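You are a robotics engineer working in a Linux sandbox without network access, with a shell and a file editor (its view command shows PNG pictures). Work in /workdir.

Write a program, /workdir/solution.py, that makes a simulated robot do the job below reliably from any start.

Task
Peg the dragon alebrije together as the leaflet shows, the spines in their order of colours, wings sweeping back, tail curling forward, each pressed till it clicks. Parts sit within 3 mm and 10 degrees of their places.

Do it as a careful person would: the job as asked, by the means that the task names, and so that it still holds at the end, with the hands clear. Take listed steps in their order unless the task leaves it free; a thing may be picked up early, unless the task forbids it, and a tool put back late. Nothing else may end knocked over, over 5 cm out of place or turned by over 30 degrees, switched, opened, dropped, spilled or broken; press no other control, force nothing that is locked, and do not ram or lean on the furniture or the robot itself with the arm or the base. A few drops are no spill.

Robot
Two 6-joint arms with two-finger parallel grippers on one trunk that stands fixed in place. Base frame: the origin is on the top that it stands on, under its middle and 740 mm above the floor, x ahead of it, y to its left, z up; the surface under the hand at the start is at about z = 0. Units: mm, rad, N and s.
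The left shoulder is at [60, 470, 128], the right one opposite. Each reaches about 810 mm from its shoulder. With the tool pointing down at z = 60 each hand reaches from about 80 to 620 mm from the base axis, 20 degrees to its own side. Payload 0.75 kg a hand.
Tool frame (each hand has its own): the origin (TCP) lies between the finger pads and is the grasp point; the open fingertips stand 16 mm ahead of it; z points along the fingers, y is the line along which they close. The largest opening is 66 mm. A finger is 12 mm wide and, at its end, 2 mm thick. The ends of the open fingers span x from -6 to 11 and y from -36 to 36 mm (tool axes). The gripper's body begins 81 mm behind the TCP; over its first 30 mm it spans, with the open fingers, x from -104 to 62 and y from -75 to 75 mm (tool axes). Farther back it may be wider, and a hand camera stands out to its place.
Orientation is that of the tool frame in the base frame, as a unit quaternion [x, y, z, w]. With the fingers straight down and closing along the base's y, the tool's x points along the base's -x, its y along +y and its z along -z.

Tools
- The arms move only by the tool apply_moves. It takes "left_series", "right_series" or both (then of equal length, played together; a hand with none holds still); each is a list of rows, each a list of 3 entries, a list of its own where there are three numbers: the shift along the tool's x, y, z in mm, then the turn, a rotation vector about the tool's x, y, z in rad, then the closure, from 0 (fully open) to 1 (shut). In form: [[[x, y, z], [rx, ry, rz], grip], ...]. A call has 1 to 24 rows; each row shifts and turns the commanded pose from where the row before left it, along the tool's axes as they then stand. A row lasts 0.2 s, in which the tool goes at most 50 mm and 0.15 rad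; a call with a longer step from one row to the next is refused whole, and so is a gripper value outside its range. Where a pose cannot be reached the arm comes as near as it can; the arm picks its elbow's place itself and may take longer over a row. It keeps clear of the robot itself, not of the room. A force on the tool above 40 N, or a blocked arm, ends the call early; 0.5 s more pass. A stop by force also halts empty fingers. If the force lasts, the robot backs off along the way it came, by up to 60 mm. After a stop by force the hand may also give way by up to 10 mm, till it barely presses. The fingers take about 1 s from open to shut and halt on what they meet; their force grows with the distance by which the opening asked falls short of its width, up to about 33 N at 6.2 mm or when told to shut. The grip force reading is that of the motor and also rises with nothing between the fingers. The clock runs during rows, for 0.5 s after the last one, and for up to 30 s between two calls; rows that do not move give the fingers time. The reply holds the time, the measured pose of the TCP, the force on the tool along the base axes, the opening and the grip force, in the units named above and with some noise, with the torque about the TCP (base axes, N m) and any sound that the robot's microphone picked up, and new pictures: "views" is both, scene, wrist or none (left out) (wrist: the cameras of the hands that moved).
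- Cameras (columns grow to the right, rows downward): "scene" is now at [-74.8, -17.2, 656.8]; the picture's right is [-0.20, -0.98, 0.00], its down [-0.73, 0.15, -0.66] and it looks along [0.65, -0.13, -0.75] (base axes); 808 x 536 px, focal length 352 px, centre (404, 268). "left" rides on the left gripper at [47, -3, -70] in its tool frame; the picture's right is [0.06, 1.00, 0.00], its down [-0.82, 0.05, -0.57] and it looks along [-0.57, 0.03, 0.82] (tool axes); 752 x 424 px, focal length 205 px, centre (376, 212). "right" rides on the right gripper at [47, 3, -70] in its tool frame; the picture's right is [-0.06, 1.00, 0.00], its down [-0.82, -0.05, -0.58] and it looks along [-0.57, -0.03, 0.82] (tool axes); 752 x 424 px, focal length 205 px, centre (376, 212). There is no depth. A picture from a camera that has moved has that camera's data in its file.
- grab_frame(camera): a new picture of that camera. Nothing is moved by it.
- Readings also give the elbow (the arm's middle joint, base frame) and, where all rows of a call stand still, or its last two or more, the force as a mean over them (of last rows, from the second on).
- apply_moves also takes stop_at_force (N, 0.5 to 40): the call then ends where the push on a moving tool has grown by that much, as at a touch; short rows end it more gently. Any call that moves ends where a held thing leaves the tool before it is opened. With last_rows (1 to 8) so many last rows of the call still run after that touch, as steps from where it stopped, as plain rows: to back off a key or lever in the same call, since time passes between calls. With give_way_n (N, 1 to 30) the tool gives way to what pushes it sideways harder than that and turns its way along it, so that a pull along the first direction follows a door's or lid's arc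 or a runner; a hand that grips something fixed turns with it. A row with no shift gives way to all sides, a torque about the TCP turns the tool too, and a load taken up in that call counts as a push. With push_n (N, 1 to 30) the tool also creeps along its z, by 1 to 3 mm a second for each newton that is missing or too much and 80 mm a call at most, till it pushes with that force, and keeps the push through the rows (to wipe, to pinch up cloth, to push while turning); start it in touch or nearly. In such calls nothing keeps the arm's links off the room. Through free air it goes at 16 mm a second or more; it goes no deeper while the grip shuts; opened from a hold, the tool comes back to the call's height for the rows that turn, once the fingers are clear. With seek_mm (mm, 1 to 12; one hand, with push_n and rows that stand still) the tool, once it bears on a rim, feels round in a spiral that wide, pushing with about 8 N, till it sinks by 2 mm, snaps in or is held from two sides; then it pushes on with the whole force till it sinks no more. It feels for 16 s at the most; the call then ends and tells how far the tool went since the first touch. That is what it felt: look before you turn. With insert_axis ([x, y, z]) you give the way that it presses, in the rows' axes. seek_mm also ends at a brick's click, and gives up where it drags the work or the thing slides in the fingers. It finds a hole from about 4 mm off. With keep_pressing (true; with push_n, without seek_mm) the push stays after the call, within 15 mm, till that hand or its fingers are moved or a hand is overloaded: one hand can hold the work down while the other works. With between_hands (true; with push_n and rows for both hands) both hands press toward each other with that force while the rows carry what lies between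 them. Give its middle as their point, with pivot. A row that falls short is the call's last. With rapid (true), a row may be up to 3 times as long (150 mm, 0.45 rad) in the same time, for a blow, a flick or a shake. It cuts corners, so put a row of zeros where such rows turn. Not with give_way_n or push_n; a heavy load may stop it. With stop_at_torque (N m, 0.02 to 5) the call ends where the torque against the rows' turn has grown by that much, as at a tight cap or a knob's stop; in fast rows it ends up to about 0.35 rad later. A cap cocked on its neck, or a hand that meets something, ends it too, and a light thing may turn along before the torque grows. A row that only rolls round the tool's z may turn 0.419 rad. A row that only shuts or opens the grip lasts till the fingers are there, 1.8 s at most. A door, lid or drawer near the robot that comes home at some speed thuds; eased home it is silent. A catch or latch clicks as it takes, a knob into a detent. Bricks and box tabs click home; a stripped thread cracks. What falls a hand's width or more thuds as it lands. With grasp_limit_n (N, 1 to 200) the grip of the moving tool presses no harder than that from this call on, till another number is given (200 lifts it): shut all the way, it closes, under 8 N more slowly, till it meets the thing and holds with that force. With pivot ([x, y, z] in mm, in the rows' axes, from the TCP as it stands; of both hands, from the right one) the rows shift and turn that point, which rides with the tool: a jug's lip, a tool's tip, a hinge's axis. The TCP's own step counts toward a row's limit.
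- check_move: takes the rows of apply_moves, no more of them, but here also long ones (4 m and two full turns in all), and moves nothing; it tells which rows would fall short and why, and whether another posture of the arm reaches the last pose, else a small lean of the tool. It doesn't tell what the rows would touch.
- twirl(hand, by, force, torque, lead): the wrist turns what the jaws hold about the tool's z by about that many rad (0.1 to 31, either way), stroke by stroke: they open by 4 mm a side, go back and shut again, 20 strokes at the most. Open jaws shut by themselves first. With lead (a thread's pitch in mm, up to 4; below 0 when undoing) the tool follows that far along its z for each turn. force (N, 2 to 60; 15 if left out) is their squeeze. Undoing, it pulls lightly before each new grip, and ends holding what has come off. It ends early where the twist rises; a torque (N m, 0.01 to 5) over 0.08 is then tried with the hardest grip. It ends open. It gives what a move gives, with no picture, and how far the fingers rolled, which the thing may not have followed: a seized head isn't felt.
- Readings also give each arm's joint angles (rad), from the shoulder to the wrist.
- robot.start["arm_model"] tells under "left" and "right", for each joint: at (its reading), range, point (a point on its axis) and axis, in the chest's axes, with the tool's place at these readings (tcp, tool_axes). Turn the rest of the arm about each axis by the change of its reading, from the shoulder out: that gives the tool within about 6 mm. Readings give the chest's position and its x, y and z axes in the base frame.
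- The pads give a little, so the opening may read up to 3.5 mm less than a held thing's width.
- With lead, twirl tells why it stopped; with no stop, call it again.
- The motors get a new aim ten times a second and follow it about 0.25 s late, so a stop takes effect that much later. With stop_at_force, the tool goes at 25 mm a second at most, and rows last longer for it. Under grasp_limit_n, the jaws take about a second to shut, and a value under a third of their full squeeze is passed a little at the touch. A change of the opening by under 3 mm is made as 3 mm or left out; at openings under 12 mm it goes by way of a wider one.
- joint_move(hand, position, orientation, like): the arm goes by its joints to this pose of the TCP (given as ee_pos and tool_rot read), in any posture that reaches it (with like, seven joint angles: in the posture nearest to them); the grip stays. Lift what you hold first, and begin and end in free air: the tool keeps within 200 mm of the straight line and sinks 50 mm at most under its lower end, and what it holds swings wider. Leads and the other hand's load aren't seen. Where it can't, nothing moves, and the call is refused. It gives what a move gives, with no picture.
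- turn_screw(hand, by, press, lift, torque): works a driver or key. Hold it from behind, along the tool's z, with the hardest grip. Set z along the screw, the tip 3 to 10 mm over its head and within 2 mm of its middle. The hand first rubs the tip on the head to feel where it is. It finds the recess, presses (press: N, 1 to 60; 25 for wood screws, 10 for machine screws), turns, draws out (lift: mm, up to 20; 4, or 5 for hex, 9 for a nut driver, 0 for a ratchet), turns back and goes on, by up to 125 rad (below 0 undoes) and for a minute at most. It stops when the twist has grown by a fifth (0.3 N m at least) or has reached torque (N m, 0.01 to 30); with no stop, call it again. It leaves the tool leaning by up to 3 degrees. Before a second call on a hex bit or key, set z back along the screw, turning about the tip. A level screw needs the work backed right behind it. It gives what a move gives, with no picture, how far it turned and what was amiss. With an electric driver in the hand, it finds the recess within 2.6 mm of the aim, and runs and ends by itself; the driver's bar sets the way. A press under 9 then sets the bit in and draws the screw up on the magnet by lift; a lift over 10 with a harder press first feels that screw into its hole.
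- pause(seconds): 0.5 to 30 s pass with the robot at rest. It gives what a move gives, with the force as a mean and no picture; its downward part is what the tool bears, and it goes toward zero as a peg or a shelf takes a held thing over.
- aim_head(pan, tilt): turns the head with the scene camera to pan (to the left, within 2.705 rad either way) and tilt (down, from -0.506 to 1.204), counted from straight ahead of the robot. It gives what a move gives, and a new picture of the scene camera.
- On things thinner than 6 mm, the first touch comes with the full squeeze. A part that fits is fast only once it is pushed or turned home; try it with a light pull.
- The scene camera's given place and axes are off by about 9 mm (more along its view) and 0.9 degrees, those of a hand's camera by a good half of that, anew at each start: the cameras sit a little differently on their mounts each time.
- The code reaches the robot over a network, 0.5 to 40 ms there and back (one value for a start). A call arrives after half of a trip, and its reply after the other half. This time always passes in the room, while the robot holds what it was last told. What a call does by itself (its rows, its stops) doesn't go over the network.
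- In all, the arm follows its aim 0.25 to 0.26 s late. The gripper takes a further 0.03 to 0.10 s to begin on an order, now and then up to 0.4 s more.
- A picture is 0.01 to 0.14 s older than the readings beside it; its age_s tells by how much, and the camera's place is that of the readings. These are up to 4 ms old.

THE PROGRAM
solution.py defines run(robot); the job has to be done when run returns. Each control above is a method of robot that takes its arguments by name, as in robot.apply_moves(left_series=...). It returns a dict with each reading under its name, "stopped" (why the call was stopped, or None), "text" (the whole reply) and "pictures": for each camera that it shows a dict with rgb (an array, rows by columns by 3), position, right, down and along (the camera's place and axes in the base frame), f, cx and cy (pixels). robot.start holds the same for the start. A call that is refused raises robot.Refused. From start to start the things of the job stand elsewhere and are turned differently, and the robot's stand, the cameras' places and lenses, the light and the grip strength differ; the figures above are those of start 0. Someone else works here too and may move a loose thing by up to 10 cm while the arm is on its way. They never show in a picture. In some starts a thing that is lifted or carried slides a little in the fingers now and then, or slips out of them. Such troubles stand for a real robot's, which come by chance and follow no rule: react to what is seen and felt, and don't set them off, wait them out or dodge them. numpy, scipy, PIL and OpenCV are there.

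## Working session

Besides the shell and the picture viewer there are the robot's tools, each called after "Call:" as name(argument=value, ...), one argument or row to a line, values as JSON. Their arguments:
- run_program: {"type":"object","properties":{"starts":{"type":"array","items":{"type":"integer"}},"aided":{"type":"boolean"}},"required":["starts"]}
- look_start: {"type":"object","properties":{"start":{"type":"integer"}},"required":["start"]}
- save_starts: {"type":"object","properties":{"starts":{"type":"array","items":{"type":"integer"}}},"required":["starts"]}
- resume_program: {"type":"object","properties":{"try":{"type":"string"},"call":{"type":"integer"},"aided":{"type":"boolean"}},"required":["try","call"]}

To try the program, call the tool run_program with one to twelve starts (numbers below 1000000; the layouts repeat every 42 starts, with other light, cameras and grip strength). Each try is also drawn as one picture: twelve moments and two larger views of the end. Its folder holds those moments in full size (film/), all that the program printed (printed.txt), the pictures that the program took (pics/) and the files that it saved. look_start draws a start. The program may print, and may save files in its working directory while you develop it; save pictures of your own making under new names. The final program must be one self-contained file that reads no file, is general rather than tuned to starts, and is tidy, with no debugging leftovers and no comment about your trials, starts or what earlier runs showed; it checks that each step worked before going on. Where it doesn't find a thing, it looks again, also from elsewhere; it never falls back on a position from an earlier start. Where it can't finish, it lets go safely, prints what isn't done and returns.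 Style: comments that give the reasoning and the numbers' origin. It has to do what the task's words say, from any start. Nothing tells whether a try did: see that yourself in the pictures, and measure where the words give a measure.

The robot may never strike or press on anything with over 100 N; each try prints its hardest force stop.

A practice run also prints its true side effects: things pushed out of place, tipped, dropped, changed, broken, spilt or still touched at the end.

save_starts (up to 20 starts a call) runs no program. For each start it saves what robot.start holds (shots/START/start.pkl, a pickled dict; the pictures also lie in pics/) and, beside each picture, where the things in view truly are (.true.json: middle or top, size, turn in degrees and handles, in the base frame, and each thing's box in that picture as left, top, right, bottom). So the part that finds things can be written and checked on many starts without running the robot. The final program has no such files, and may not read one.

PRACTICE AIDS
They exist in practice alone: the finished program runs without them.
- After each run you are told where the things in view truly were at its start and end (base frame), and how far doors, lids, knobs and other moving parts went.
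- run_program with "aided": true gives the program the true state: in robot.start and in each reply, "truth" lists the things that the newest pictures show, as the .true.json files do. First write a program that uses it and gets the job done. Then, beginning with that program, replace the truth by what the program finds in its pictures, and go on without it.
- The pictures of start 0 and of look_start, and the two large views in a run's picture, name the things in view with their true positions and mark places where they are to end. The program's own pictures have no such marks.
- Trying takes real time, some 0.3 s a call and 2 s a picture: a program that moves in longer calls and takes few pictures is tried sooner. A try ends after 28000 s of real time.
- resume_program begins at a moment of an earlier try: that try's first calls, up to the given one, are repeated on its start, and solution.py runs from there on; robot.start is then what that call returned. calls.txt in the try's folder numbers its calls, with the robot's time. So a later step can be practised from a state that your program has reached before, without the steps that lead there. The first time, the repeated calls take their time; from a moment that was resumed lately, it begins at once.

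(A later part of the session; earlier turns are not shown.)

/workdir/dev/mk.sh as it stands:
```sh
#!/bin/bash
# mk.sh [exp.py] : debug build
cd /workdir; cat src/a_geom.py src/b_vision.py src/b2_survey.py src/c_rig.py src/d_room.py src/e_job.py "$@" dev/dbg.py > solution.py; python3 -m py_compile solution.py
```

View /workdir/runs/112_start1106/film.png

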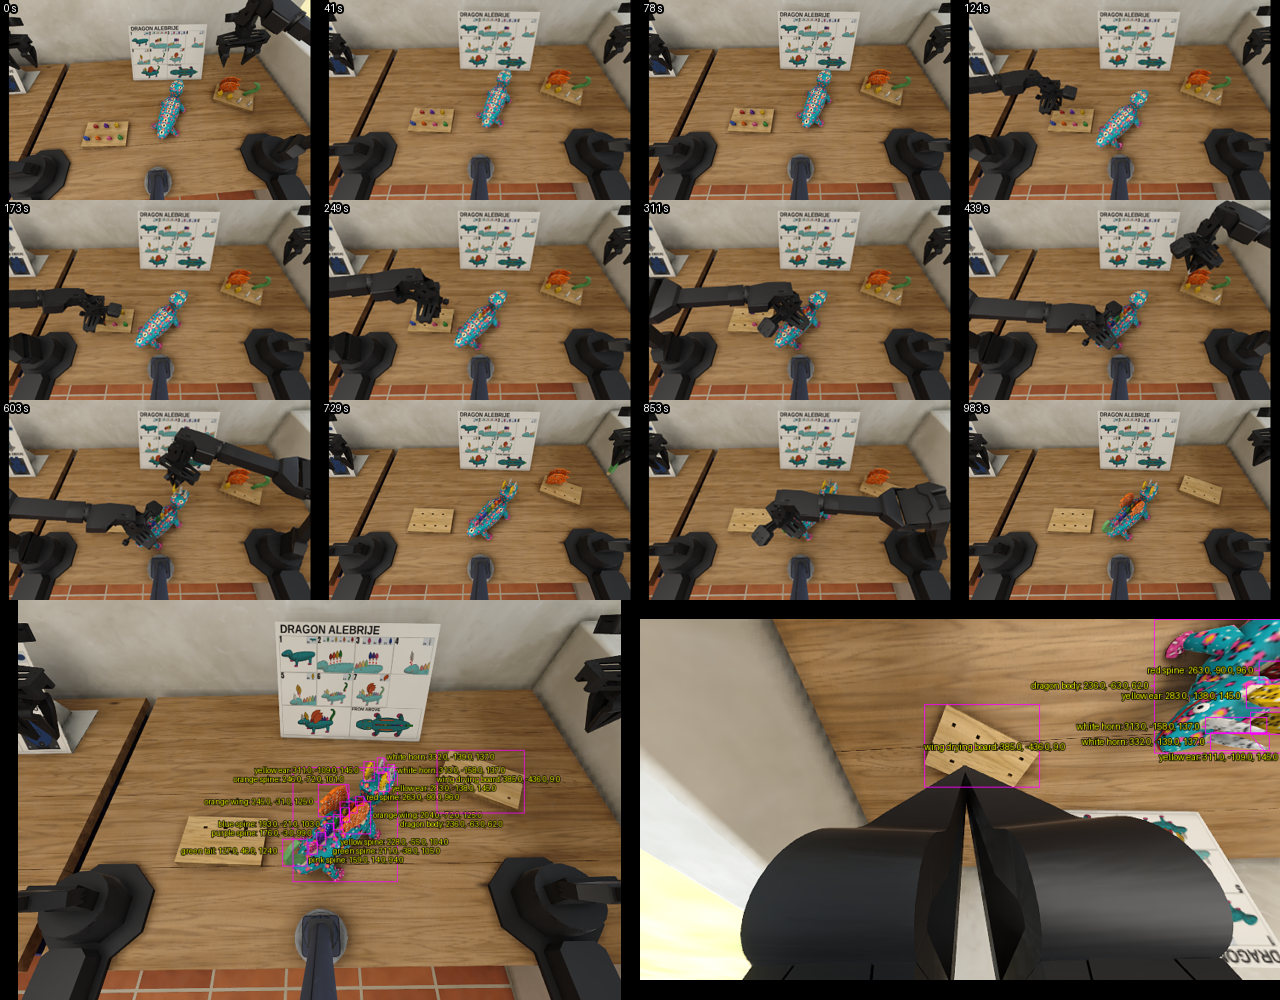

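Call:
run_program(
  starts=[1111,1112,1113,1114,1115,1116,1117,1118,1119,1120,1121,1122],
)

```text
start 1111: the program ran to its end; ended at 787 s after 560 calls; force stops 0; side effects: none; picture: runs/113_start1111/film.png
truly, at the start (base frame, mm): dragon body middle [272.0, 45.0, 62.0], turned 23.0 degrees; red spine middle [397.0, 427.0, 28.0], turned -100.0 degrees; orange spine middle [334.0, 413.0, 31.0], turned -100.0 degrees; yellow spine middle [380.0, 328.0, 34.0], turned -100.0 degrees; green spine middle [316.0, 314.0, 35.0], turned -100.0 degrees; blue spine middle [342.0, 462.0, 34.0], turned -100.0 degrees; purple spine middle [389.0, 378.0, 31.0], turned -100.0 degrees; pink spine middle [325.0, 363.0, 28.0], turned -100.0 degrees; white horn middle [229.0, -379.0, 34.0], turned -96.0 degrees; yellow ear middle [239.0, -280.0, 39.0], turned -96.0 degrees; orange wing middle [276.0, -316.0, 56.0], turned -96.0 degrees; white horn middle [223.0, -429.0, 34.0], turned -96.0 degrees; yellow ear middle [234.0, -330.0, 39.0], turned -96.0 degrees; orange wing middle [315.0, -321.0, 56.0], turned -96.0 degrees; green tail middle [289.0, -428.0, 63.0], turned -96.0 degrees; spine drying board middle [359.0, 383.0, 9.0], turned -100.0 degrees
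truly, at the end (base frame, mm): dragon body middle [116.0, -103.0, 62.0], turned 62.0 degrees; red spine middle [99.0, -136.0, 96.0], turned 62.0 degrees; orange spine middle [110.0, -115.0, 101.0], turned 62.0 degrees; yellow spine middle [122.0, -93.0, 104.0], turned 62.0 degrees; green spine middle [133.0, -72.0, 105.0], turned 62.0 degrees; blue spine middle [145.0, -50.0, 103.0], turned 62.0 degrees; purple spine middle [156.0, -28.0, 99.0], turned 62.0 degrees; pink spine middle [168.0, -7.0, 94.0], turned 63.0 degrees; white horn middle [47.0, -204.0, 137.0], turned 62.0 degrees; yellow ear middle [58.0, -169.0, 145.0], turned 62.0 degrees; orange wing middle [150.0, -102.0, 125.0], turned 62.0 degrees; white horn middle [71.0, -217.0, 137.0], turned 62.0 degrees; yellow ear middle [94.0, -188.0, 145.0], turned 62.0 degrees; orange wing middle [98.0, -75.0, 125.0], turned 62.0 degrees; green tail middle [189.0, 33.0, 124.0], turned 62.0 degrees; wing drying board middle [269.0, -354.0, 9.0], turned -97.0 degrees
All parts have clicked home.

start 1112: the program ran to its end; ended at 871 s after 587 calls; force stops 0; side effects: none; picture: runs/113_start1112/film.png
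truly, at the start (base frame, mm): dragon body middle [252.0, -147.0, 62.0], turned -18.0 degrees; red spine middle [225.0, 245.0, 28.0], turned -79.0 degrees; orange spine middle [171.0, 209.0, 31.0], turned -79.0 degrees; yellow spine middle [244.0, 147.0, 34.0], turned -79.0 degrees; green spine middle [189.0, 111.0, 35.0], turned -79.0 degrees; blue spine middle [161.0, 258.0, 34.0], turned -79.0 degrees; purple spine middle [234.0, 196.0, 31.0], turned -79.0 degrees; pink spine middle [180.0, 160.0, 28.0], turned -79.0 degrees; white horn middle [323.0, -466.0, 34.0], turned -79.0 degrees; yellow ear middle [303.0, -368.0, 39.0], turned -79.0 degrees; orange wing middle [348.0, -392.0, 56.0], turned -79.0 degrees; white horn middle [333.0, -515.0, 34.0], turned -79.0 degrees; yellow ear middle [313.0, -417.0, 39.0], turned -79.0 degrees; orange wing middle [388.0, -384.0, 56.0], turned -79.0 degrees; green tail middle [395.0, -495.0, 63.0], turned -79.0 degrees; wing drying board middle [352.0, -435.0, 9.0], turned -79.0 degrees
truly, at the end (base frame, mm): dragon body middle [167.0, -45.0, 62.0], turned 13.0 degrees; red spine middle [130.0, -54.0, 96.0], turned 12.0 degrees; orange spine middle [154.0, -48.0, 101.0], turned 13.0 degrees; yellow spine middle [178.0, -43.0, 104.0], turned 12.0 degrees; green spine middle [202.0, -37.0, 105.0], turned 13.0 degrees; blue spine middle [226.0, -32.0, 103.0], turned 13.0 degrees; purple spine middle [249.0, -26.0, 99.0], turned 13.0 degrees; pink spine middle [273.0, -21.0, 94.0], turned 13.0 degrees; white horn middle [45.0, -59.0, 137.0], turned 17.0 degrees; yellow ear middle [79.0, -45.0, 145.0], turned 13.0 degrees; orange wing middle [189.0, -70.0, 125.0], turned 13.0 degrees; white horn middle [51.0, -86.0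, 137.0], turned 14.0 degrees; yellow ear middle [88.0, -84.0, 145.0], turned 12.0 degrees; orange wing middle [176.0, -13.0, 125.0], turned 13.0 degrees; green tail middle [318.0, -11.0, 124.0], turned 12.0 degrees; wing drying board middle [353.0, -433.0, 9.0], turned -79.0 degrees
red spine: the dragon is not where it was
All parts have clicked home.

start 1113: the program ran to its end; ended at 861 s after 599 calls; force stops 0; side effects: none; picture: runs/113_start1113/film.png
truly, at the start (base frame, mm): dragon body middle [228.0, 88.0, 62.0], turned -131.0 degrees; red spine middle [322.0, 462.0, 28.0], turned -90.0 degrees; orange spine middle [262.0, 438.0, 31.0], turned -90.0 degrees; yellow spine middle [322.0, 362.0, 34.0], turned -90.0 degrees; green spine middle [261.0, 338.0, 35.0], turned -90.0 degrees; blue spine middle [263.0, 488.0, 34.0], turned -90.0 degrees; purple spine middle [322.0, 412.0, 31.0], turned -90.0 degrees; pink spine middle [262.0, 388.0, 28.0], turned -90.0 degrees; white horn middle [369.0, -312.0, 34.0], turned -69.0 degrees; yellow ear middle [333.0, -219.0, 39.0], turned -69.0 degrees; orange wing middle [382.0, -234.0, 56.0], turned -69.0 degrees; white horn middle [387.0, -359.0, 34.0], turned -69.0 degrees; yellow ear middle [351.0, -265.0, 39.0], turned -69.0 degrees; orange wing middle [419.0, -220.0, 56.0], turned -69.0 degrees; green tail middle [445.0, -328.0, 63.0], turned -69.0 degrees; spine drying board middle [292.0, 413.0, 9.0], turned -90.0 degrees
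truly, at the end (base frame, mm): dragon body middle [223.0, -63.0, 62.0], turned -174.0 degrees; red spine middle [260.0, -59.0, 96.0], turned -174.0 degrees; orange spine middle [236.0, -62.0, 101.0], turned -174.0 degrees; yellow spine middle [211.0, -64.0, 104.0], turned -174.0 degrees; green spine middle [187.0, -67.0, 105.0], turned -174.0 degrees; blue spine middle [163.0, -70.0, 103.0], turned -174.0 degrees; purple spine middle [138.0, -72.0, 99.0], turned -174.0 degrees; pink spine middle [114.0, -75.0, 94.0], turned -174.0 degrees; white horn middle [345.0, -63.0, 137.0], turned -179.0 degrees; yellow ear middle [310.0, -74.0, 145.0], turned -174.0 degrees; orange wing middle [203.0, -36.0, 125.0], turned -174.0 degrees; white horn middle [342.0, -36.0, 137.0], turned -174.0 degrees; yellow ear middle [306.0, -34.0, 145.0], turned -174.0 degrees; orange wing middle [210.0, -93.0, 125.0], turned -174.0 degrees; green tail middle [69.0, -80.0, 124.0], turned -174.0 degrees; spine drying board middle [295.0, 412.0, 9.0], turned -91.0 degrees
All parts have clicked home.

start 1114: the program ran to its end; ended at 909 s after 631 calls; force stops 0; side effects: none; picture: runs/113_start1114/film.png
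truly, at the start (base frame, mm): dragon body middle [238.0, 2.0, 62.0], turned -116.0 degrees; red spine middle [427.0, 376.0, 28.0], turned -100.0 degrees; orange spine middle [363.0, 362.0, 31.0], turned -100.0 degrees; yellow spine middle [410.0, 278.0, 34.0], turned -100.0 degrees; green spine middle [346.0, 264.0, 35.0], turned -100.0 degrees; blue spine middle [372.0, 411.0, 34.0], turned -100.0 degrees; purple spine middle [418.0, 327.0, 31.0], turned -100.0 degrees; pink spine middle [355.0, 313.0, 28.0], turned -100.0 degrees; white horn middle [282.0, -374.0, 34.0], turned -80.0 degrees; yellow ear middle [265.0, -276.0, 39.0], turned -80.0 degrees; orange wing middle [310.0, -301.0, 56.0], turned -80.0 degrees; white horn middle [291.0, -424.0, 34.0], turned -80.0 degrees; yellow ear middle [274.0, -325.0, 39.0], turned -80.0 degrees; orange wing middle [350.0, -294.0, 56.0], turned -80.0 degrees; green tail middle [353.0, -405.0, 63.0], turned -80.0 degrees; leaflet middle [535.0, -55.0, 133.0], turned -90.0 degrees
truly, at the end (base frame, mm): dragon body middle [235.0, -71.0, 62.0], turned -180.0 degrees; red spine middle [273.0, -71.0, 96.0], turned -179.0 degrees; orange spine middle [248.0, -71.0, 101.0], turned -180.0 degrees; yellow spine middle [224.0, -72.0, 104.0], turned -180.0 degrees; green spine middle [199.0, -72.0, 105.0], turned -180.0 degrees; blue spine middle [175.0, -72.0, 103.0], turned -179.0 degrees; purple spine middle [150.0, -72.0, 99.0], turned -180.0 degrees; pink spine middle [126.0, -72.0, 94.0], turned -179.0 degrees; white horn middle [357.0, -84.0, 137.0], turned 175.0 degrees; yellow ear middle [321.0, -91.0, 145.0], turned -180.0 degrees; orange wing middle [218.0, -43.0, 125.0], turned -180.0 degrees; white horn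 middle [356.0, -57.0, 137.0], turned -177.0 degrees; yellow ear middle [320.0, -51.0, 145.0], turned -179.0 degrees; orange wing middle [219.0, -101.0, 125.0], turned -180.0 degrees; green tail middle [80.0, -73.0, 124.0], turned -180.0 degrees; wing drying board middle [315.0, -343.0, 9.0], turned -79.0 degrees
All parts have clicked home.

start 1115: the program ran to its end; ended at 856 s after 585 calls; force stops 0; side effects: none; picture: runs/113_start1115/film.png
truly, at the start (base frame, mm): dragon body middle [261.0, -41.0, 62.0], turned 36.0 degrees; red spine middle [330.0, 297.0, 28.0], turned -123.0 degrees; orange spine middle [266.0, 309.0, 31.0], turned -123.0 degrees; yellow spine middle [276.0, 213.0, 34.0], turned -123.0 degrees; green spine middle [212.0, 225.0, 35.0], turned -123.0 degrees; blue spine middle [294.0, 350.0, 34.0], turned -123.0 degrees; purple spine middle [303.0, 255.0, 31.0], turned -123.0 degrees; pink spine middle [239.0, 267.0, 28.0], turned -123.0 degrees; white horn middle [370.0, -418.0, 34.0], turned -70.0 degrees; yellow ear middle [335.0, -324.0, 39.0], turned -70.0 degrees; orange wing middle [384.0, -340.0, 56.0], turned -70.0 degrees; white horn middle [387.0, -465.0, 34.0], turned -70.0 degrees; yellow ear middle [353.0, -371.0, 39.0], turned -70.0 degrees; orange wing middle [422.0, -327.0, 56.0], turned -70.0 degrees; green tail middle [446.0, -435.0, 63.0], turned -70.0 degrees; spine drying board middle [278.0, 271.0, 9.0], turned -123.0 degrees
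truly, at the end (base frame, mm): dragon body middle [143.0, -117.0, 62.0], turned 49.0 degrees; red spine middle [118.0, -145.0, 96.0], turned 48.0 degrees; orange spine middle [134.0, -127.0, 101.0], turned 49.0 degrees; yellow spine middle [150.0, -109.0, 104.0], turned 49.0 degrees; green spine middle [166.0, -90.0, 105.0], turned 49.0 degrees; blue spine middle [183.0, -72.0, 103.0], turned 49.0 degrees; purple spine middle [199.0, -53.0, 99.0], turned 49.0 degrees; pink spine middle [215.0, -35.0, 94.0], turned 49.0 degrees; white horn middle [53.0, -200.0, 137.0], turned 46.0 degrees; yellow ear middle [71.0, -168.0, 145.0], turned 49.0 degrees; orange wing middle [175.0, -124.0, 125.0], turned 49.0 degrees; white horn middle [73.0, -218.0, 137.0], turned 49.0 degrees; yellow ear middle [101.0, -195.0, 145.0], turned 49.0 degrees; orange wing middle [132.0, -86.0, 125.0], turned 49.0 degrees; green tail middle [245.0, -1.0, 124.0], turned 48.0 degrees; wing drying board middle [391.0, -383.0, 9.0], turned -69.0 degrees
All parts have clicked home.

start 1116: the program ran to its end; ended at 882 s after 614 calls; force stops 0; side effects: none; picture: runs/113_start1116/film.png
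truly, at the start (base frame, mm): dragon body middle [220.0, -120.0, 62.0], turned 123.0 degrees; red spine middle [278.0, 292.0, 28.0], turned -85.0 degrees; orange spine middle [220.0, 262.0, 31.0], turned -85.0 degrees; yellow spine middle [287.0, 193.0, 34.0], turned -85.0 degrees; green spine middle [229.0, 162.0, 35.0], turned -85.0 degrees; blue spine middle [216.0, 312.0, 34.0], turned -85.0 degrees; purple spine middle [282.0, 242.0, 31.0], turned -85.0 degrees; pink spine middle [225.0, 212.0, 28.0], turned -85.0 degrees; white horn middle [310.0, -462.0, 34.0], turned -94.0 degrees; yellow ear middle [318.0, -363.0, 39.0], turned -94.0 degrees; orange wing middle [355.0, -398.0, 56.0], turned -94.0 degrees; white horn middle [307.0, -512.0, 34.0], turned -94.0 degrees; yellow ear middle [314.0, -413.0, 39.0], turned -94.0 degrees; orange wing middle [395.0, -401.0, 56.0], turned -94.0 degrees; green tail middle [372.0, -509.0, 63.0], turned -94.0 degrees; spine drying board middle [253.0, 240.0, 9.0], turned -85.0 degrees
truly, at the end (base frame, mm): dragon body middle [169.0, -121.0, 62.0], turned 101.0 degrees; red spine middle [176.0, -157.0, 96.0], turned 101.0 degrees; orange spine middle [172.0, -133.0, 101.0], turned 101.0 degrees; yellow spine middle [167.0, -109.0, 104.0], turned 101.0 degrees; green spine middle [162.0, -85.0, 105.0], turned 101.0 degrees; blue spine middle [157.0, -61.0, 103.0], turned 101.0 degrees; purple spine middle [152.0, -37.0, 99.0], turned 102.0 degrees; pink spine middle [148.0, -13.0, 94.0], turned 102.0 degrees; white horn middle [179.0, -242.0, 137.0], turned 101.0 degrees; yellow ear middle [166.0, -208.0, 145.0], turned 101.0 degrees; orange wing middle [194.0, -99.0, 125.0], turned 101.0 degrees; white horn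 middle [206.0, -237.0, 137.0], turned 100.0 degrees; yellow ear middle [205.0, -201.0, 145.0], turned 101.0 degrees; orange wing middle [137.0, -110.0, 125.0], turned 101.0 degrees; green tail middle [139.0, 31.0, 124.0], turned 101.0 degrees; wing drying board middle [349.0, -438.0, 9.0], turned -93.0 degrees
All parts have clicked home.

start 1117: the program ran to its end; ended at 1157 s after 773 calls; force stops 0; side effects: none; picture: runs/113_start1117/film.png
truly, at the start (base frame, mm): dragon body middle [282.0, 15.0, 62.0], turned 154.0 degrees; red spine middle [261.0, 338.0, 28.0], turned -80.0 degrees; orange spine middle [206.0, 303.0, 31.0], turned -80.0 degrees; yellow spine middle [277.0, 239.0, 34.0], turned -80.0 degrees; green spine middle [222.0, 205.0, 35.0], turned -80.0 degrees; blue spine middle [197.0, 353.0, 34.0], turned -80.0 degrees; purple spine middle [269.0, 289.0, 31.0], turned -80.0 degrees; pink spine middle [214.0, 254.0, 28.0], turned -80.0 degrees; white horn middle [236.0, -290.0, 34.0], turned -116.0 degrees; yellow ear middle [279.0, -200.0, 39.0], turned -116.0 degrees; orange wing middle [301.0, -246.0, 56.0], turned -116.0 degrees; white horn middle [214.0, -335.0, 34.0], turned -116.0 degrees; yellow ear middle [257.0, -245.0, 39.0], turned -116.0 degrees; orange wing middle [337.0, -264.0, 56.0], turned -116.0 degrees; green tail middle [276.0, -356.0, 63.0], turned -116.0 degrees; wing drying board middle [278.0, -283.0, 9.0], turned -116.0 degrees
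truly, at the end (base frame, mm): dragon body middle [278.0, -70.0, 62.0], turned 165.0 degrees; red spine middle [314.0, -80.0, 96.0], turned 165.0 degrees; orange spine middle [291.0, -73.0, 101.0], turned 165.0 degrees; yellow spine middle [267.0, -67.0, 104.0], turned 165.0 degrees; green spine middle [244.0, -60.0, 105.0], turned 165.0 degrees; blue spine middle [220.0, -54.0, 103.0], turned 165.0 degrees; purple spine middle [196.0, -47.0, 99.0], turned 165.0 degrees; pink spine middle [173.0, -41.0, 94.0], turned 165.0 degrees; white horn middle [392.0, -115.0, 137.0], turned 163.0 degrees; yellow ear middle [355.0, -112.0, 145.0], turned 165.0 degrees; orange wing middle [270.0, -38.0, 125.0], turned 165.0 degrees; white horn middle [399.0, -89.0, 137.0], turned 156.0 degrees; yellow ear middle [366.0, -73.0, 145.0], turned 165.0 degrees; orange wing middle [255.0, -93.0, 125.0], turned 164.0 degrees; green tail middle [129.0, -29.0, 124.0], turned 165.0 degrees; wing drying board middle [281.0, -276.0, 9.0], turned -117.0 degrees
horn: something is in the right hand's way
horn: something is in the right hand's way
horn: something is in the right hand's way
horn: something is in the right hand's way
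horn: something is in the right hand's way
horn: something is in the right hand's way
horn: something is in the right hand's way
All parts have clicked home.

start 1118: the program ran to its end; ended at 920 s after 631 calls; force stops 0; side effects: none; picture: runs/113_start1118/film.png
truly, at the start (base frame, mm): dragon body middle [273.0, -23.0, 62.0], turned -109.0 degrees; red spine middle [273.0, 402.0, 28.0], turned -78.0 degrees; orange spine middle [220.0, 365.0, 31.0], turned -78.0 degrees; yellow spine middle [294.0, 304.0, 34.0], turned -78.0 degrees; green spine middle [241.0, 267.0, 35.0], turned -78.0 degrees; blue spine middle [210.0, 414.0, 34.0], turned -78.0 degrees; purple spine middle [284.0, 353.0, 31.0], turned -78.0 degrees; pink spine middle [230.0, 316.0, 28.0], turned -78.0 degrees; white horn middle [197.0, -379.0, 34.0], turned -73.0 degrees; yellow ear middle [167.0, -284.0, 39.0], turned -73.0 degrees; orange wing middle [215.0, -303.0, 56.0], turned -73.0 degrees; white horn middle [212.0, -427.0, 34.0], turned -73.0 degrees; yellow ear middle [182.0, -332.0, 39.0], turned -73.0 degrees; orange wing middle [253.0, -291.0, 56.0], turned -73.0 degrees; green tail middle [272.0, -400.0, 63.0], turned -73.0 degrees; spine drying board middle [254.0, 347.0, 9.0], turned -78.0 degrees
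truly, at the end (base frame, mm): dragon body middle [231.0, -62.0, 62.0], turned -176.0 degrees; red spine middle [268.0, -59.0, 96.0], turned -175.0 degrees; orange spine middle [243.0, -61.0, 101.0], turned -175.0 degrees; yellow spine middle [219.0, -63.0, 104.0], turned -176.0 degrees; green spine middle [195.0, -65.0, 105.0], turned -176.0 degrees; blue spine middle [170.0, -66.0, 103.0], turned -176.0 degrees; purple spine middle [146.0, -68.0, 99.0], turned -176.0 degrees; pink spine middle [121.0, -70.0, 94.0], turned -176.0 degrees; white horn middle [353.0, -66.0, 137.0], turned -174.0 degrees; yellow ear middle [317.0, -76.0, 145.0], turned -176.0 degrees; orange wing middle [212.0, -34.0, 125.0], turned -176.0 degrees; white horn middle [351.0, -39.0, 137.0], turned 178.0 degrees; yellow ear middle [314.0, -36.0, 145.0], turned -176.0 degrees; orange wing middle [216.0, -92.0, 125.0], turned -176.0 degrees; green tail middle [76.0, -73.0, 124.0], turned -176.0 degrees; spine drying board middle [282.0, 333.0, 9.0], turned -78.0 degrees
All parts have clicked home.

start 1119: the program ran to its end; ended at 866 s after 585 calls; force stops 0; side effects: none; picture: runs/113_start1119/film.png
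truly, at the start (base frame, mm): dragon body middle [280.0, -50.0, 62.0], turned -102.0 degrees; red spine middle [300.0, 339.0, 28.0], turned -118.0 degrees; orange spine middle [235.0, 344.0, 31.0], turned -118.0 degrees; yellow spine middle [253.0, 250.0, 34.0], turned -118.0 degrees; green spine middle [189.0, 256.0, 35.0], turned -118.0 degrees; blue spine middle [259.0, 389.0, 34.0], turned -118.0 degrees; purple spine middle [277.0, 294.0, 31.0], turned -118.0 degrees; pink spine middle [212.0, 300.0, 28.0], turned -118.0 degrees; white horn middle [302.0, -434.0, 34.0], turned -58.0 degrees; yellow ear middle [249.0, -349.0, 39.0], turned -58.0 degrees; orange wing middle [300.0, -355.0, 56.0], turned -58.0 degrees; white horn middle [329.0, -476.0, 34.0], turned -58.0 degrees; yellow ear middle [276.0, -391.0, 39.0], turned -58.0 degrees; orange wing middle [334.0, -334.0, 56.0], turned -58.0 degrees; green tail middle [380.0, -435.0, 63.0], turned -58.0 degrees; wing drying board middle [319.0, -394.0, 9.0], turned -58.0 degrees
truly, at the end (base frame, mm): dragon body middle [220.0, -63.0, 62.0], turned -174.0 degrees; red spine middle [257.0, -59.0, 96.0], turned -174.0 degrees; orange spine middle [232.0, -62.0, 101.0], turned -174.0 degrees; yellow spine middle [208.0, -64.0, 104.0], turned -174.0 degrees; green spine middle [184.0, -67.0, 105.0], turned -174.0 degrees; blue spine middle [159.0, -70.0, 103.0], turned -174.0 degrees; purple spine middle [135.0, -72.0, 99.0], turned -174.0 degrees; pink spine middle [111.0, -75.0, 94.0], turned -174.0 degrees; white horn middle [342.0, -63.0, 137.0], turned -178.0 degrees; yellow ear middle [307.0, -74.0, 145.0], turned -173.0 degrees; orange wing middle [200.0, -36.0, 125.0], turned -174.0 degrees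; white horn middle [339.0, -37.0, 137.0], turned -176.0 degrees; yellow ear middle [302.0, -34.0, 145.0], turned -174.0 degrees; orange wing middle [206.0, -94.0, 125.0], turned -174.0 degrees; green tail middle [66.0, -80.0, 124.0], turned -174.0 degrees; wing drying board middle [326.0, -390.0, 9.0], turned -58.0 degrees
All parts have clicked home.

start 1120: the program ran to its end; ended at 883 s after 614 calls; force stops 2, the hardest at 59 N; side effects: none; picture: runs/113_start1120/film.png
truly, at the start (base frame, mm): dragon body middle [280.0, -55.0, 62.0], turned 136.0 degrees; red spine middle [371.0, 329.0, 28.0], turned -123.0 degrees; orange spine middle [307.0, 340.0, 31.0], turned -123.0 degrees; yellow spine middle [317.0, 245.0, 34.0], turned -123.0 degrees; green spine middle [253.0, 256.0, 35.0], turned -123.0 degrees; blue spine middle [334.0, 382.0, 34.0], turned -123.0 degrees; purple spine middle [344.0, 287.0, 31.0], turned -123.0 degrees; pink spine middle [280.0, 298.0, 28.0], turned -123.0 degrees; white horn middle [213.0, -439.0, 34.0], turned -65.0 degrees; yellow ear middle [170.0, -349.0, 39.0], turned -65.0 degrees; orange wing middle [220.0, -361.0, 56.0], turned -65.0 degrees; white horn middle [234.0, -484.0, 34.0], turned -65.0 degrees; yellow ear middle [192.0, -394.0, 39.0], turned -65.0 degrees; orange wing middle [257.0, -344.0, 56.0], turned -65.0 degrees; green tail middle [289.0, -450.0, 63.0], turned -65.0 degrees; wing drying board middle [234.0, -402.0, 9.0], turned -65.0 degrees
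truly, at the end (base frame, mm): dragon body middle [231.0, -50.0, 62.0], turned 144.0 degrees; red spine middle [261.0, -72.0, 96.0], turned 144.0 degrees; orange spine middle [242.0, -58.0, 101.0], turned 144.0 degrees; yellow spine middle [222.0, -43.0, 104.0], turned 144.0 degrees; green spine middle [202.0, -29.0, 105.0], turned 144.0 degrees; blue spine middle [183.0, -14.0, 103.0], turned 144.0 degrees; purple spine middle [163.0, 0.0, 99.0], turned 144.0 degrees; pink spine middle [143.0, 15.0, 94.0], turned 144.0 degrees; white horn middle [321.0, -133.0, 137.0], turned 146.0 degrees; yellow ear middle [288.0, -117.0, 145.0], turned 144.0 degrees; orange wing middle [235.0, -17.0, 125.0], turned 143.0 degrees; white horn middle [337.0, -111.0, 137.0], turned 145.0 degrees; yellow ear middle [312.0, -85.0, 145.0], turned 144.0 degrees; orange wing middle [201.0, -64.0, 125.0], turned 144.0 degrees; green tail middle [107.0, 42.0, 124.0], turned 144.0 degrees; wing drying board middle [251.0, -396.0, 9.0], turned -64.0 degrees
tail: the right arm was stopped (stopped in row 5 (right hand): the force on the tool passed its limit at 59 N (the readings are from after the stop); the commanded pose is now the measured one)
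wing: the right arm was stopped (stopped in row 4 (right hand): the force on the tool passed its limit at 44 N (the readings are from after the stop); the commanded pose is now the measured one)
All parts have clicked home.

start 1121: the program ran to its end; ended at 889 s after 618 calls; force stops 0; side effects: none; picture: runs/113_start1121/film.png
truly, at the start (base frame, mm): dragon body middle [223.0, -2.0, 62.0], turned 128.0 degrees; red spine middle [246.0, 369.0, 28.0], turned -61.0 degrees; orange spine middle [206.0, 318.0, 31.0], turned -61.0 degrees; yellow spine middle [295.0, 282.0, 34.0], turned -61.0 degrees; green spine middle [255.0, 231.0, 35.0], turned -61.0 degrees; blue spine middle [181.0, 361.0, 34.0], turned -61.0 degrees; purple spine middle [271.0, 326.0, 31.0], turned -61.0 degrees; pink spine middle [231.0, 274.0, 28.0], turned -61.0 degrees; white horn middle [248.0, -379.0, 34.0], turned -92.0 degrees; yellow ear middle [250.0, -279.0, 39.0], turned -92.0 degrees; orange wing middle [290.0, -312.0, 56.0], turned -92.0 degrees; white horn middle [246.0, -429.0, 34.0], turned -92.0 degrees; yellow ear middle [249.0, -329.0, 39.0], turned -92.0 degrees; orange wing middle [329.0, -313.0, 56.0], turned -92.0 degrees; green tail middle [312.0, -423.0, 63.0], turned -92.0 degrees; spine drying board middle [245.0, 311.0, 9.0], turned -61.0 degrees
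truly, at the end (base frame, mm): dragon body middle [233.0, -53.0, 62.0], turned 140.0 degrees; red spine middle [262.0, -77.0, 96.0], turned 140.0 degrees; orange spine middle [243.0, -61.0, 101.0], turned 140.0 degrees; yellow spine middle [224.0, -45.0, 104.0], turned 140.0 degrees; green spine middle [206.0, -30.0, 105.0], turned 140.0 degrees; blue spine middle [187.0, -14.0, 103.0], turned 140.0 degrees; purple spine middle [168.0, 2.0, 99.0], turned 140.0 degrees; pink spine middle [149.0, 17.0, 94.0], turned 140.0 degrees; white horn middle [318.0, -141.0, 137.0], turned 137.0 degrees; yellow ear middle [286.0, -123.0, 145.0], turned 141.0 degrees; orange wing middle [239.0, -20.0, 125.0], turned 140.0 degrees; white horn middle [335.0, -120.0, 137.0], turned 137.0 degrees; yellow ear middle [312.0, -92.0, 145.0], turned 140.0 degrees; orange wing middle [202.0, -64.0, 125.0], turned 140.0 degrees; green tail middle [114.0, 46.0, 124.0], turned 141.0 degrees; wing drying board middle [289.0, -349.0, 9.0], turned -92.0 degrees
All parts have clicked home.

start 1122: the program ran to its end; ended at 1263 s after 775 calls; force stops 0; side effects: none; picture: runs/113_start1122/film.png
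truly, at the start (base frame, mm): dragon body middle [252.0, -58.0, 62.0], turned -87.0 degrees; red spine middle [233.0, 361.0, 28.0], turned -67.0 degrees; orange spine middle [188.0, 315.0, 31.0], turned -67.0 degrees; yellow spine middle [272.0, 270.0, 34.0], turned -67.0 degrees; green spine middle [227.0, 223.0, 35.0], turned -67.0 degrees; blue spine middle [168.0, 361.0, 34.0], turned -67.0 degrees; purple spine middle [253.0, 316.0, 31.0], turned -67.0 degrees; pink spine middle [207.0, 269.0, 28.0], turned -67.0 degrees; white horn middle [265.0, -386.0, 34.0], turned -102.0 degrees; yellow ear middle [286.0, -288.0, 39.0], turned -102.0 degrees; orange wing middle [318.0, -328.0, 56.0], turned -102.0 degrees; white horn middle [254.0, -435.0, 34.0], turned -102.0 degrees; yellow ear middle [275.0, -337.0, 39.0], turned -102.0 degrees; orange wing middle [357.0, -337.0, 56.0], turned -102.0 degrees; green tail middle [320.0, -441.0, 63.0], turned -102.0 degrees; leaflet middle [485.0, 9.0, 133.0], turned -98.0 degrees
truly, at the end (base frame, mm): dragon body middle [204.0, 2.0, 62.0], turned 55.0 degrees; red spine middle [183.0, -28.0, 96.0], turned 55.0 degrees; orange spine middle [197.0, -8.0, 101.0], turned 54.0 degrees; yellow spine middle [211.0, 12.0, 104.0], turned 54.0 degrees; green spine middle [225.0, 32.0, 105.0], turned 55.0 degrees; blue spine middle [239.0, 52.0, 103.0], turned 54.0 degrees; purple spine middle [254.0, 72.0, 99.0], turned 55.0 degrees; pink spine middle [268.0, 92.0, 94.0], turned 54.0 degrees; white horn middle [123.0, -89.0, 137.0], turned 56.0 degrees; yellow ear middle [138.0, -56.0, 145.0], turned 54.0 degrees; orange wing middle [238.0, -1.0, 125.0], turned 54.0 degrees; white horn middle [145.0, -104.0, 137.0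], turned 54.0 degrees; yellow ear middle [171.0, -79.0, 145.0], turned 55.0 degrees; orange wing middle [190.0, 33.0, 125.0], turned 55.0 degrees; green tail middle [294.0, 129.0, 124.0], turned 54.0 degrees; wing drying board middle [303.0, -367.0, 9.0], turned -101.0 degrees
red spine: the dragon is not where it was
wing: the wing has shifted in the fingers
wing: the wing is not made out
wing: the wing is not made out
All parts have clicked home.
```

```bash
cd /workdir; awk '{print $1,$2,$4}' runs/113_start1117/calls.txt | grep -n aim_head | tr '\n' ' ' | head -c 900; ls runs/113_start1117/pics | wc -l; ls runs/113_start1117/pics | grep scene.png | tr '\n' ' '
```

```text
3:3 7.5 aim_head 25:25 82.5 aim_head 388:388 575.5 aim_head 408:408 612.2 aim_head 426:426 647.3 aim_head 444:444 682.5 aim_head 462:462 717.7 aim_head 482:482 761.5 aim_head 502:502 804.9 aim_head 292
000_scene.png 004_scene.png 037_scene.png 432_scene.png 453_scene.png 472_scene.png 491_scene.png 509_scene.png 530_scene.png 551_scene.png 
```

View /workdir/runs/113_start1117/film.png

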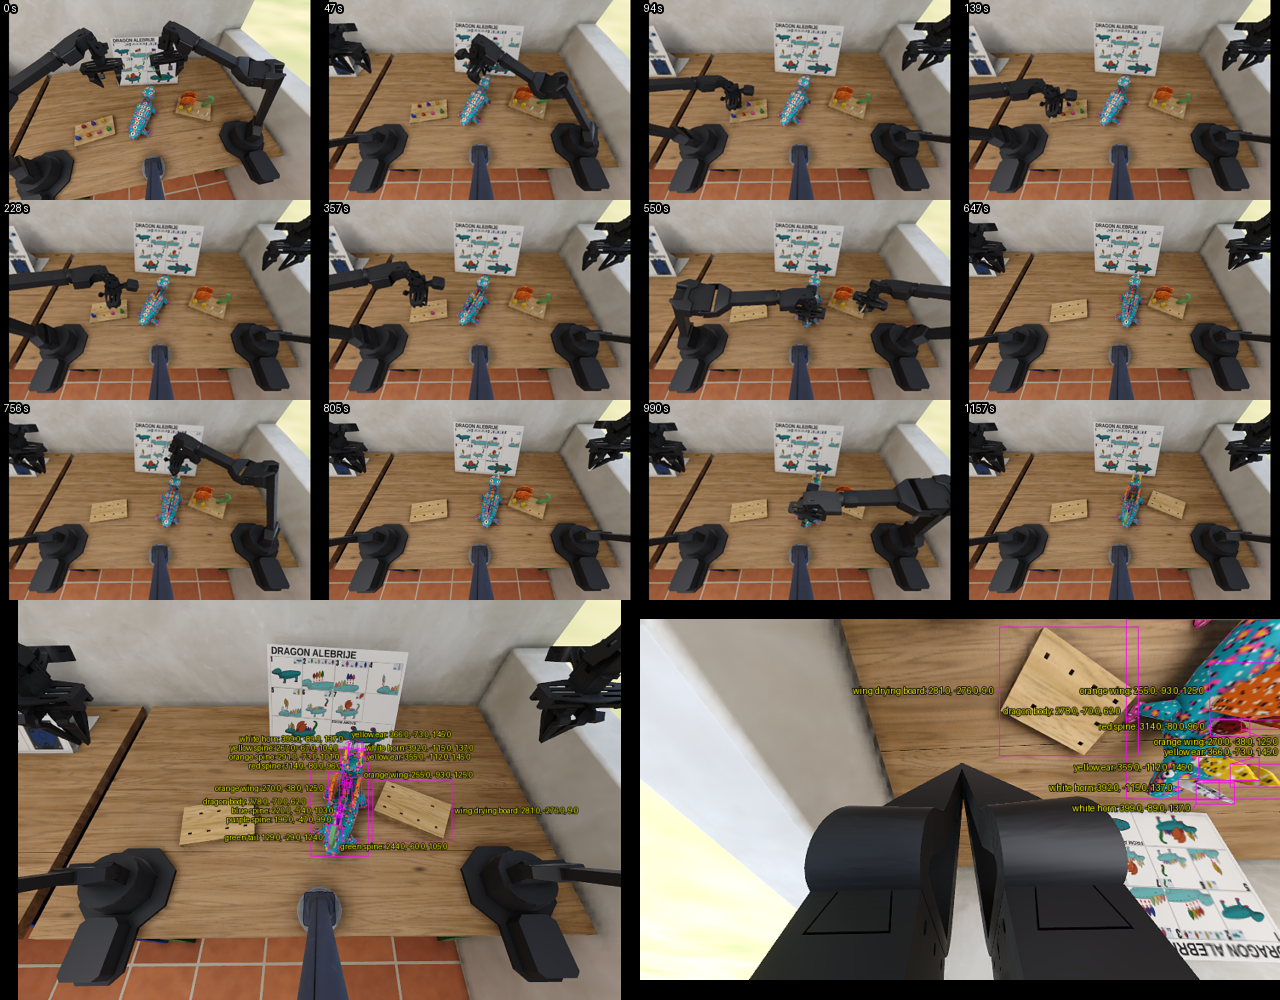

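```bash
cd /workdir && bash dev/mk.sh; sed -n 365,390p runs/113_start1117/calls.txt | awk '{printf "%s:%s:%s ", $1,$2,substr($4,1,1)}'; echo; sed -n 388,410p runs/113_start1117/calls.txt | awk '{printf "%s:%s:%s ", $1,$2,substr($4,1,1)}'; echo;  sed -n 462,530p runs/113_start1117/calls.txt | awk '{printf "%s:%s:%s ", $1,$2,substr($4,1,1)}'
```

```text
365:537.1:j 366:538.2:a 367:539.4:a 368:543.1:a 369:545.0:a 370:545.7:a 371:546.7:j 372:547.5:j 373:548.7:a 374:549.5:j 375:550.3:j 376:551.8:a 377:556.1:a 378:558.3:a 379:559.0:a 380:560.6:j 381:561.4:j 382:562.2:j 383:563.0:j 384:563.8:j 385:565.1:a 386:570.1:a 387:574.4:a 388:575.5:a 389:576.8:a 390:582.0:a 
388:575.5:a 389:576.8:a 390:582.0:a 391:583.9:a 392:584.7:j 393:585.5:j 394:586.3:j 395:587.1:j 396:588.8:a 397:592.8:a 398:595.0:a 399:595.7:a 400:597.3:j 401:598.1:j 402:598.9:j 403:599.7:j 404:600.5:j 405:601.8:a 406:606.8:a 407:611.1:a 408:612.2:a 409:613.5:a 410:618.7:a 
462:717.7:a 463:721.7:a 464:726.9:a 465:727.8:a 466:732.8:a 467:734.7:a 468:735.5:j 469:736.2:j 470:738.0:a 471:742.0:a 472:744.1:a 473:744.9:a 474:746.4:j 475:747.2:j 476:748.0:j 477:748.8:j 478:749.6:j 479:750.9:a 480:755.9:a 481:760.4:a 482:761.5:a 483:765.4:a 484:770.6:a 485:771.5:a 486:776.5:a 487:778.4:a 488:779.1:j 489:779.9:j 490:781.7:a 491:785.6:a 492:787.8:a 493:788.5:a 494:790.0:j 495:790.9:j 496:791.7:j 497:792.4:j 498:793.2:j 499:794.5:a 500:799.5:a 501:803.9:a 502:804.9:a 503:806.3:a 504:811.5:a 505:813.3:a 506:814.1:j 507:814.9:j 508:816.6:a 509:820.6:a 510:822.7:a 511:823.4:a 512:825.0:j 513:825.8:j 514:826.6:j 515:827.4:j 516:828.2:j 517:828.9:j 518:829.7:j 519:830.4:j 520:831.7:a 521:832.5:j 522:833.3:j 523:834.6:a 524:835.8:a 525:837.0:a 526:838.9:a 527:839.7:j 528:840.5:j 529:842.1:a 530:842.9:j 
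```

Call:
run_program(
  starts=[1117,1120],
  aided=true,
)

```text
start 1117: the program ran to its end; ended at 596 s after 397 calls; force stops 0; side effects: dragon horn1 is still touched; picture: runs/114_start1117/film.png
truly, at the start (base frame, mm): dragon body middle [282.0, 15.0, 62.0], turned 154.0 degrees; red spine middle [261.0, 338.0, 28.0], turned -80.0 degrees; orange spine middle [206.0, 303.0, 31.0], turned -80.0 degrees; yellow spine middle [277.0, 239.0, 34.0], turned -80.0 degrees; green spine middle [222.0, 205.0, 35.0], turned -80.0 degrees; blue spine middle [197.0, 353.0, 34.0], turned -80.0 degrees; purple spine middle [269.0, 289.0, 31.0], turned -80.0 degrees; pink spine middle [214.0, 254.0, 28.0], turned -80.0 degrees; white horn middle [236.0, -290.0, 34.0], turned -116.0 degrees; yellow ear middle [279.0, -200.0, 39.0], turned -116.0 degrees; orange wing middle [301.0, -246.0, 56.0], turned -116.0 degrees; white horn middle [214.0, -335.0, 34.0], turned -116.0 degrees; yellow ear middle [257.0, -245.0, 39.0], turned -116.0 degrees; orange wing middle [337.0, -264.0, 56.0], turned -116.0 degrees; green tail middle [276.0, -356.0, 63.0], turned -116.0 degrees; wing drying board middle [278.0, -283.0, 9.0], turned -116.0 degrees
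truly, at the end (base frame, mm): dragon body middle [293.0, -51.0, 62.0], turned 159.0 degrees; red spine middle [328.0, -65.0, 96.0], turned 159.0 degrees; orange spine middle [305.0, -56.0, 101.0], turned 159.0 degrees; yellow spine middle [282.0, -47.0, 104.0], turned 159.0 degrees; green spine middle [259.0, -39.0, 105.0], turned 159.0 degrees; blue spine middle [236.0, -30.0, 103.0], turned 159.0 degrees; purple spine middle [213.0, -21.0, 99.0], turned 159.0 degrees; pink spine middle [190.0, -13.0, 94.0], turned 159.0 degrees; white horn middle [401.0, -107.0, 137.0], turned 155.0 degrees; yellow ear middle [281.0, -198.0, 39.0], turned -116.0 degrees; orange wing middle [302.0, -245.0, 56.0], turned -116.0 degrees; white horn middle [291.0, -464.0, 289.0], turned -89.0 degrees; yellow ear middle [259.0, -243.0, 39.0], turned -116.0 degrees; orange wing middle [338.0, -263.0, 56.0], turned -116.0 degrees; green tail middle [276.0, -355.0, 63.0], turned -116.0 degrees; wing drying board middle [279.0, -281.0, 9.0], turned -116.0 degrees
horn: something is in the right hand's way
2329, in work
    step()
    ~~~~^^
  File "solution.py", line 2317, in assemble
    self.persist(part)
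    ~~~~~~~~~~~~^^^^^^
  File "solution.py", line 2307, in persist
    self.mount(part)
    ~~~~~~~~~~^^^^^^
  File "solution.py", line 2383, in _m
    snapshot(self,_ST['n']);return _mount(self,part)
    ~~~~~~~~^^^^^^^^^^^^^^^
  File "solution.py", line 2367, in snapshot
    job.rig.robot=r;_pk.dump(d,open(f'snap_{tag}.pkl','wb'))
                    ~~~~~~~~^^^^^^^^^^^^^^^^^^^^^^^^^^^^^^^^
_pickle.PicklingError: Can't pickle <class '<run_path>.Dots'>: import of module '<run_path>' failed

start 1120: the program ran to its end; ended at 872 s after 609 calls; force stops 0; side effects: none; picture: runs/114_start1120/film.png
truly, at the start (base frame, mm): dragon body middle [280.0, -55.0, 62.0], turned 136.0 degrees; red spine middle [371.0, 329.0, 28.0], turned -123.0 degrees; orange spine middle [307.0, 340.0, 31.0], turned -123.0 degrees; yellow spine middle [317.0, 245.0, 34.0], turned -123.0 degrees; green spine middle [253.0, 256.0, 35.0], turned -123.0 degrees; blue spine middle [334.0, 382.0, 34.0], turned -123.0 degrees; purple spine middle [344.0, 287.0, 31.0], turned -123.0 degrees; pink spine middle [280.0, 298.0, 28.0], turned -123.0 degrees; white horn middle [213.0, -439.0, 34.0], turned -65.0 degrees; yellow ear middle [170.0, -349.0, 39.0], turned -65.0 degrees; orange wing middle [220.0, -361.0, 56.0], turned -65.0 degrees; white horn middle [234.0, -484.0, 34.0], turned -65.0 degrees; yellow ear middle [192.0, -394.0, 39.0], turned -65.0 degrees; orange wing middle [257.0, -344.0, 56.0], turned -65.0 degrees; green tail middle [289.0, -450.0, 63.0], turned -65.0 degrees; wing drying board middle [234.0, -402.0, 9.0], turned -65.0 degrees
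truly, at the end (base frame, mm): dragon body middle [233.0, -52.0, 62.0], turned 143.0 degrees; red spine middle [263.0, -75.0, 96.0], turned 143.0 degrees; orange spine middle [243.0, -60.0, 101.0], turned 143.0 degrees; yellow spine middle [223.0, -46.0, 104.0], turned 143.0 degrees; green spine middle [204.0, -31.0, 105.0], turned 143.0 degrees; blue spine middle [184.0, -16.0, 103.0], turned 143.0 degrees; purple spine middle [164.0, -2.0, 99.0], turned 143.0 degrees; pink spine middle [145.0, 13.0, 94.0], turned 143.0 degrees; white horn middle [322.0, -136.0, 137.0], turned 148.0 degrees; yellow ear middle [289.0, -120.0, 145.0], turned 143.0 degrees; orange wing middle [237.0, -19.0, 125.0], turned 143.0 degrees; white horn middle [338.0, -114.0, 137.0], turned 140.0 degrees; yellow ear middle [313.0, -88.0, 145.0], turned 142.0 degrees; orange wing middle [202.0, -66.0, 125.0], turned 143.0 degrees; green tail middle [109.0, 40.0, 124.0], turned 143.0 degrees; wing drying board middle [250.0, -396.0, 9.0], turned -65.0 degrees
All parts have clicked home.
```

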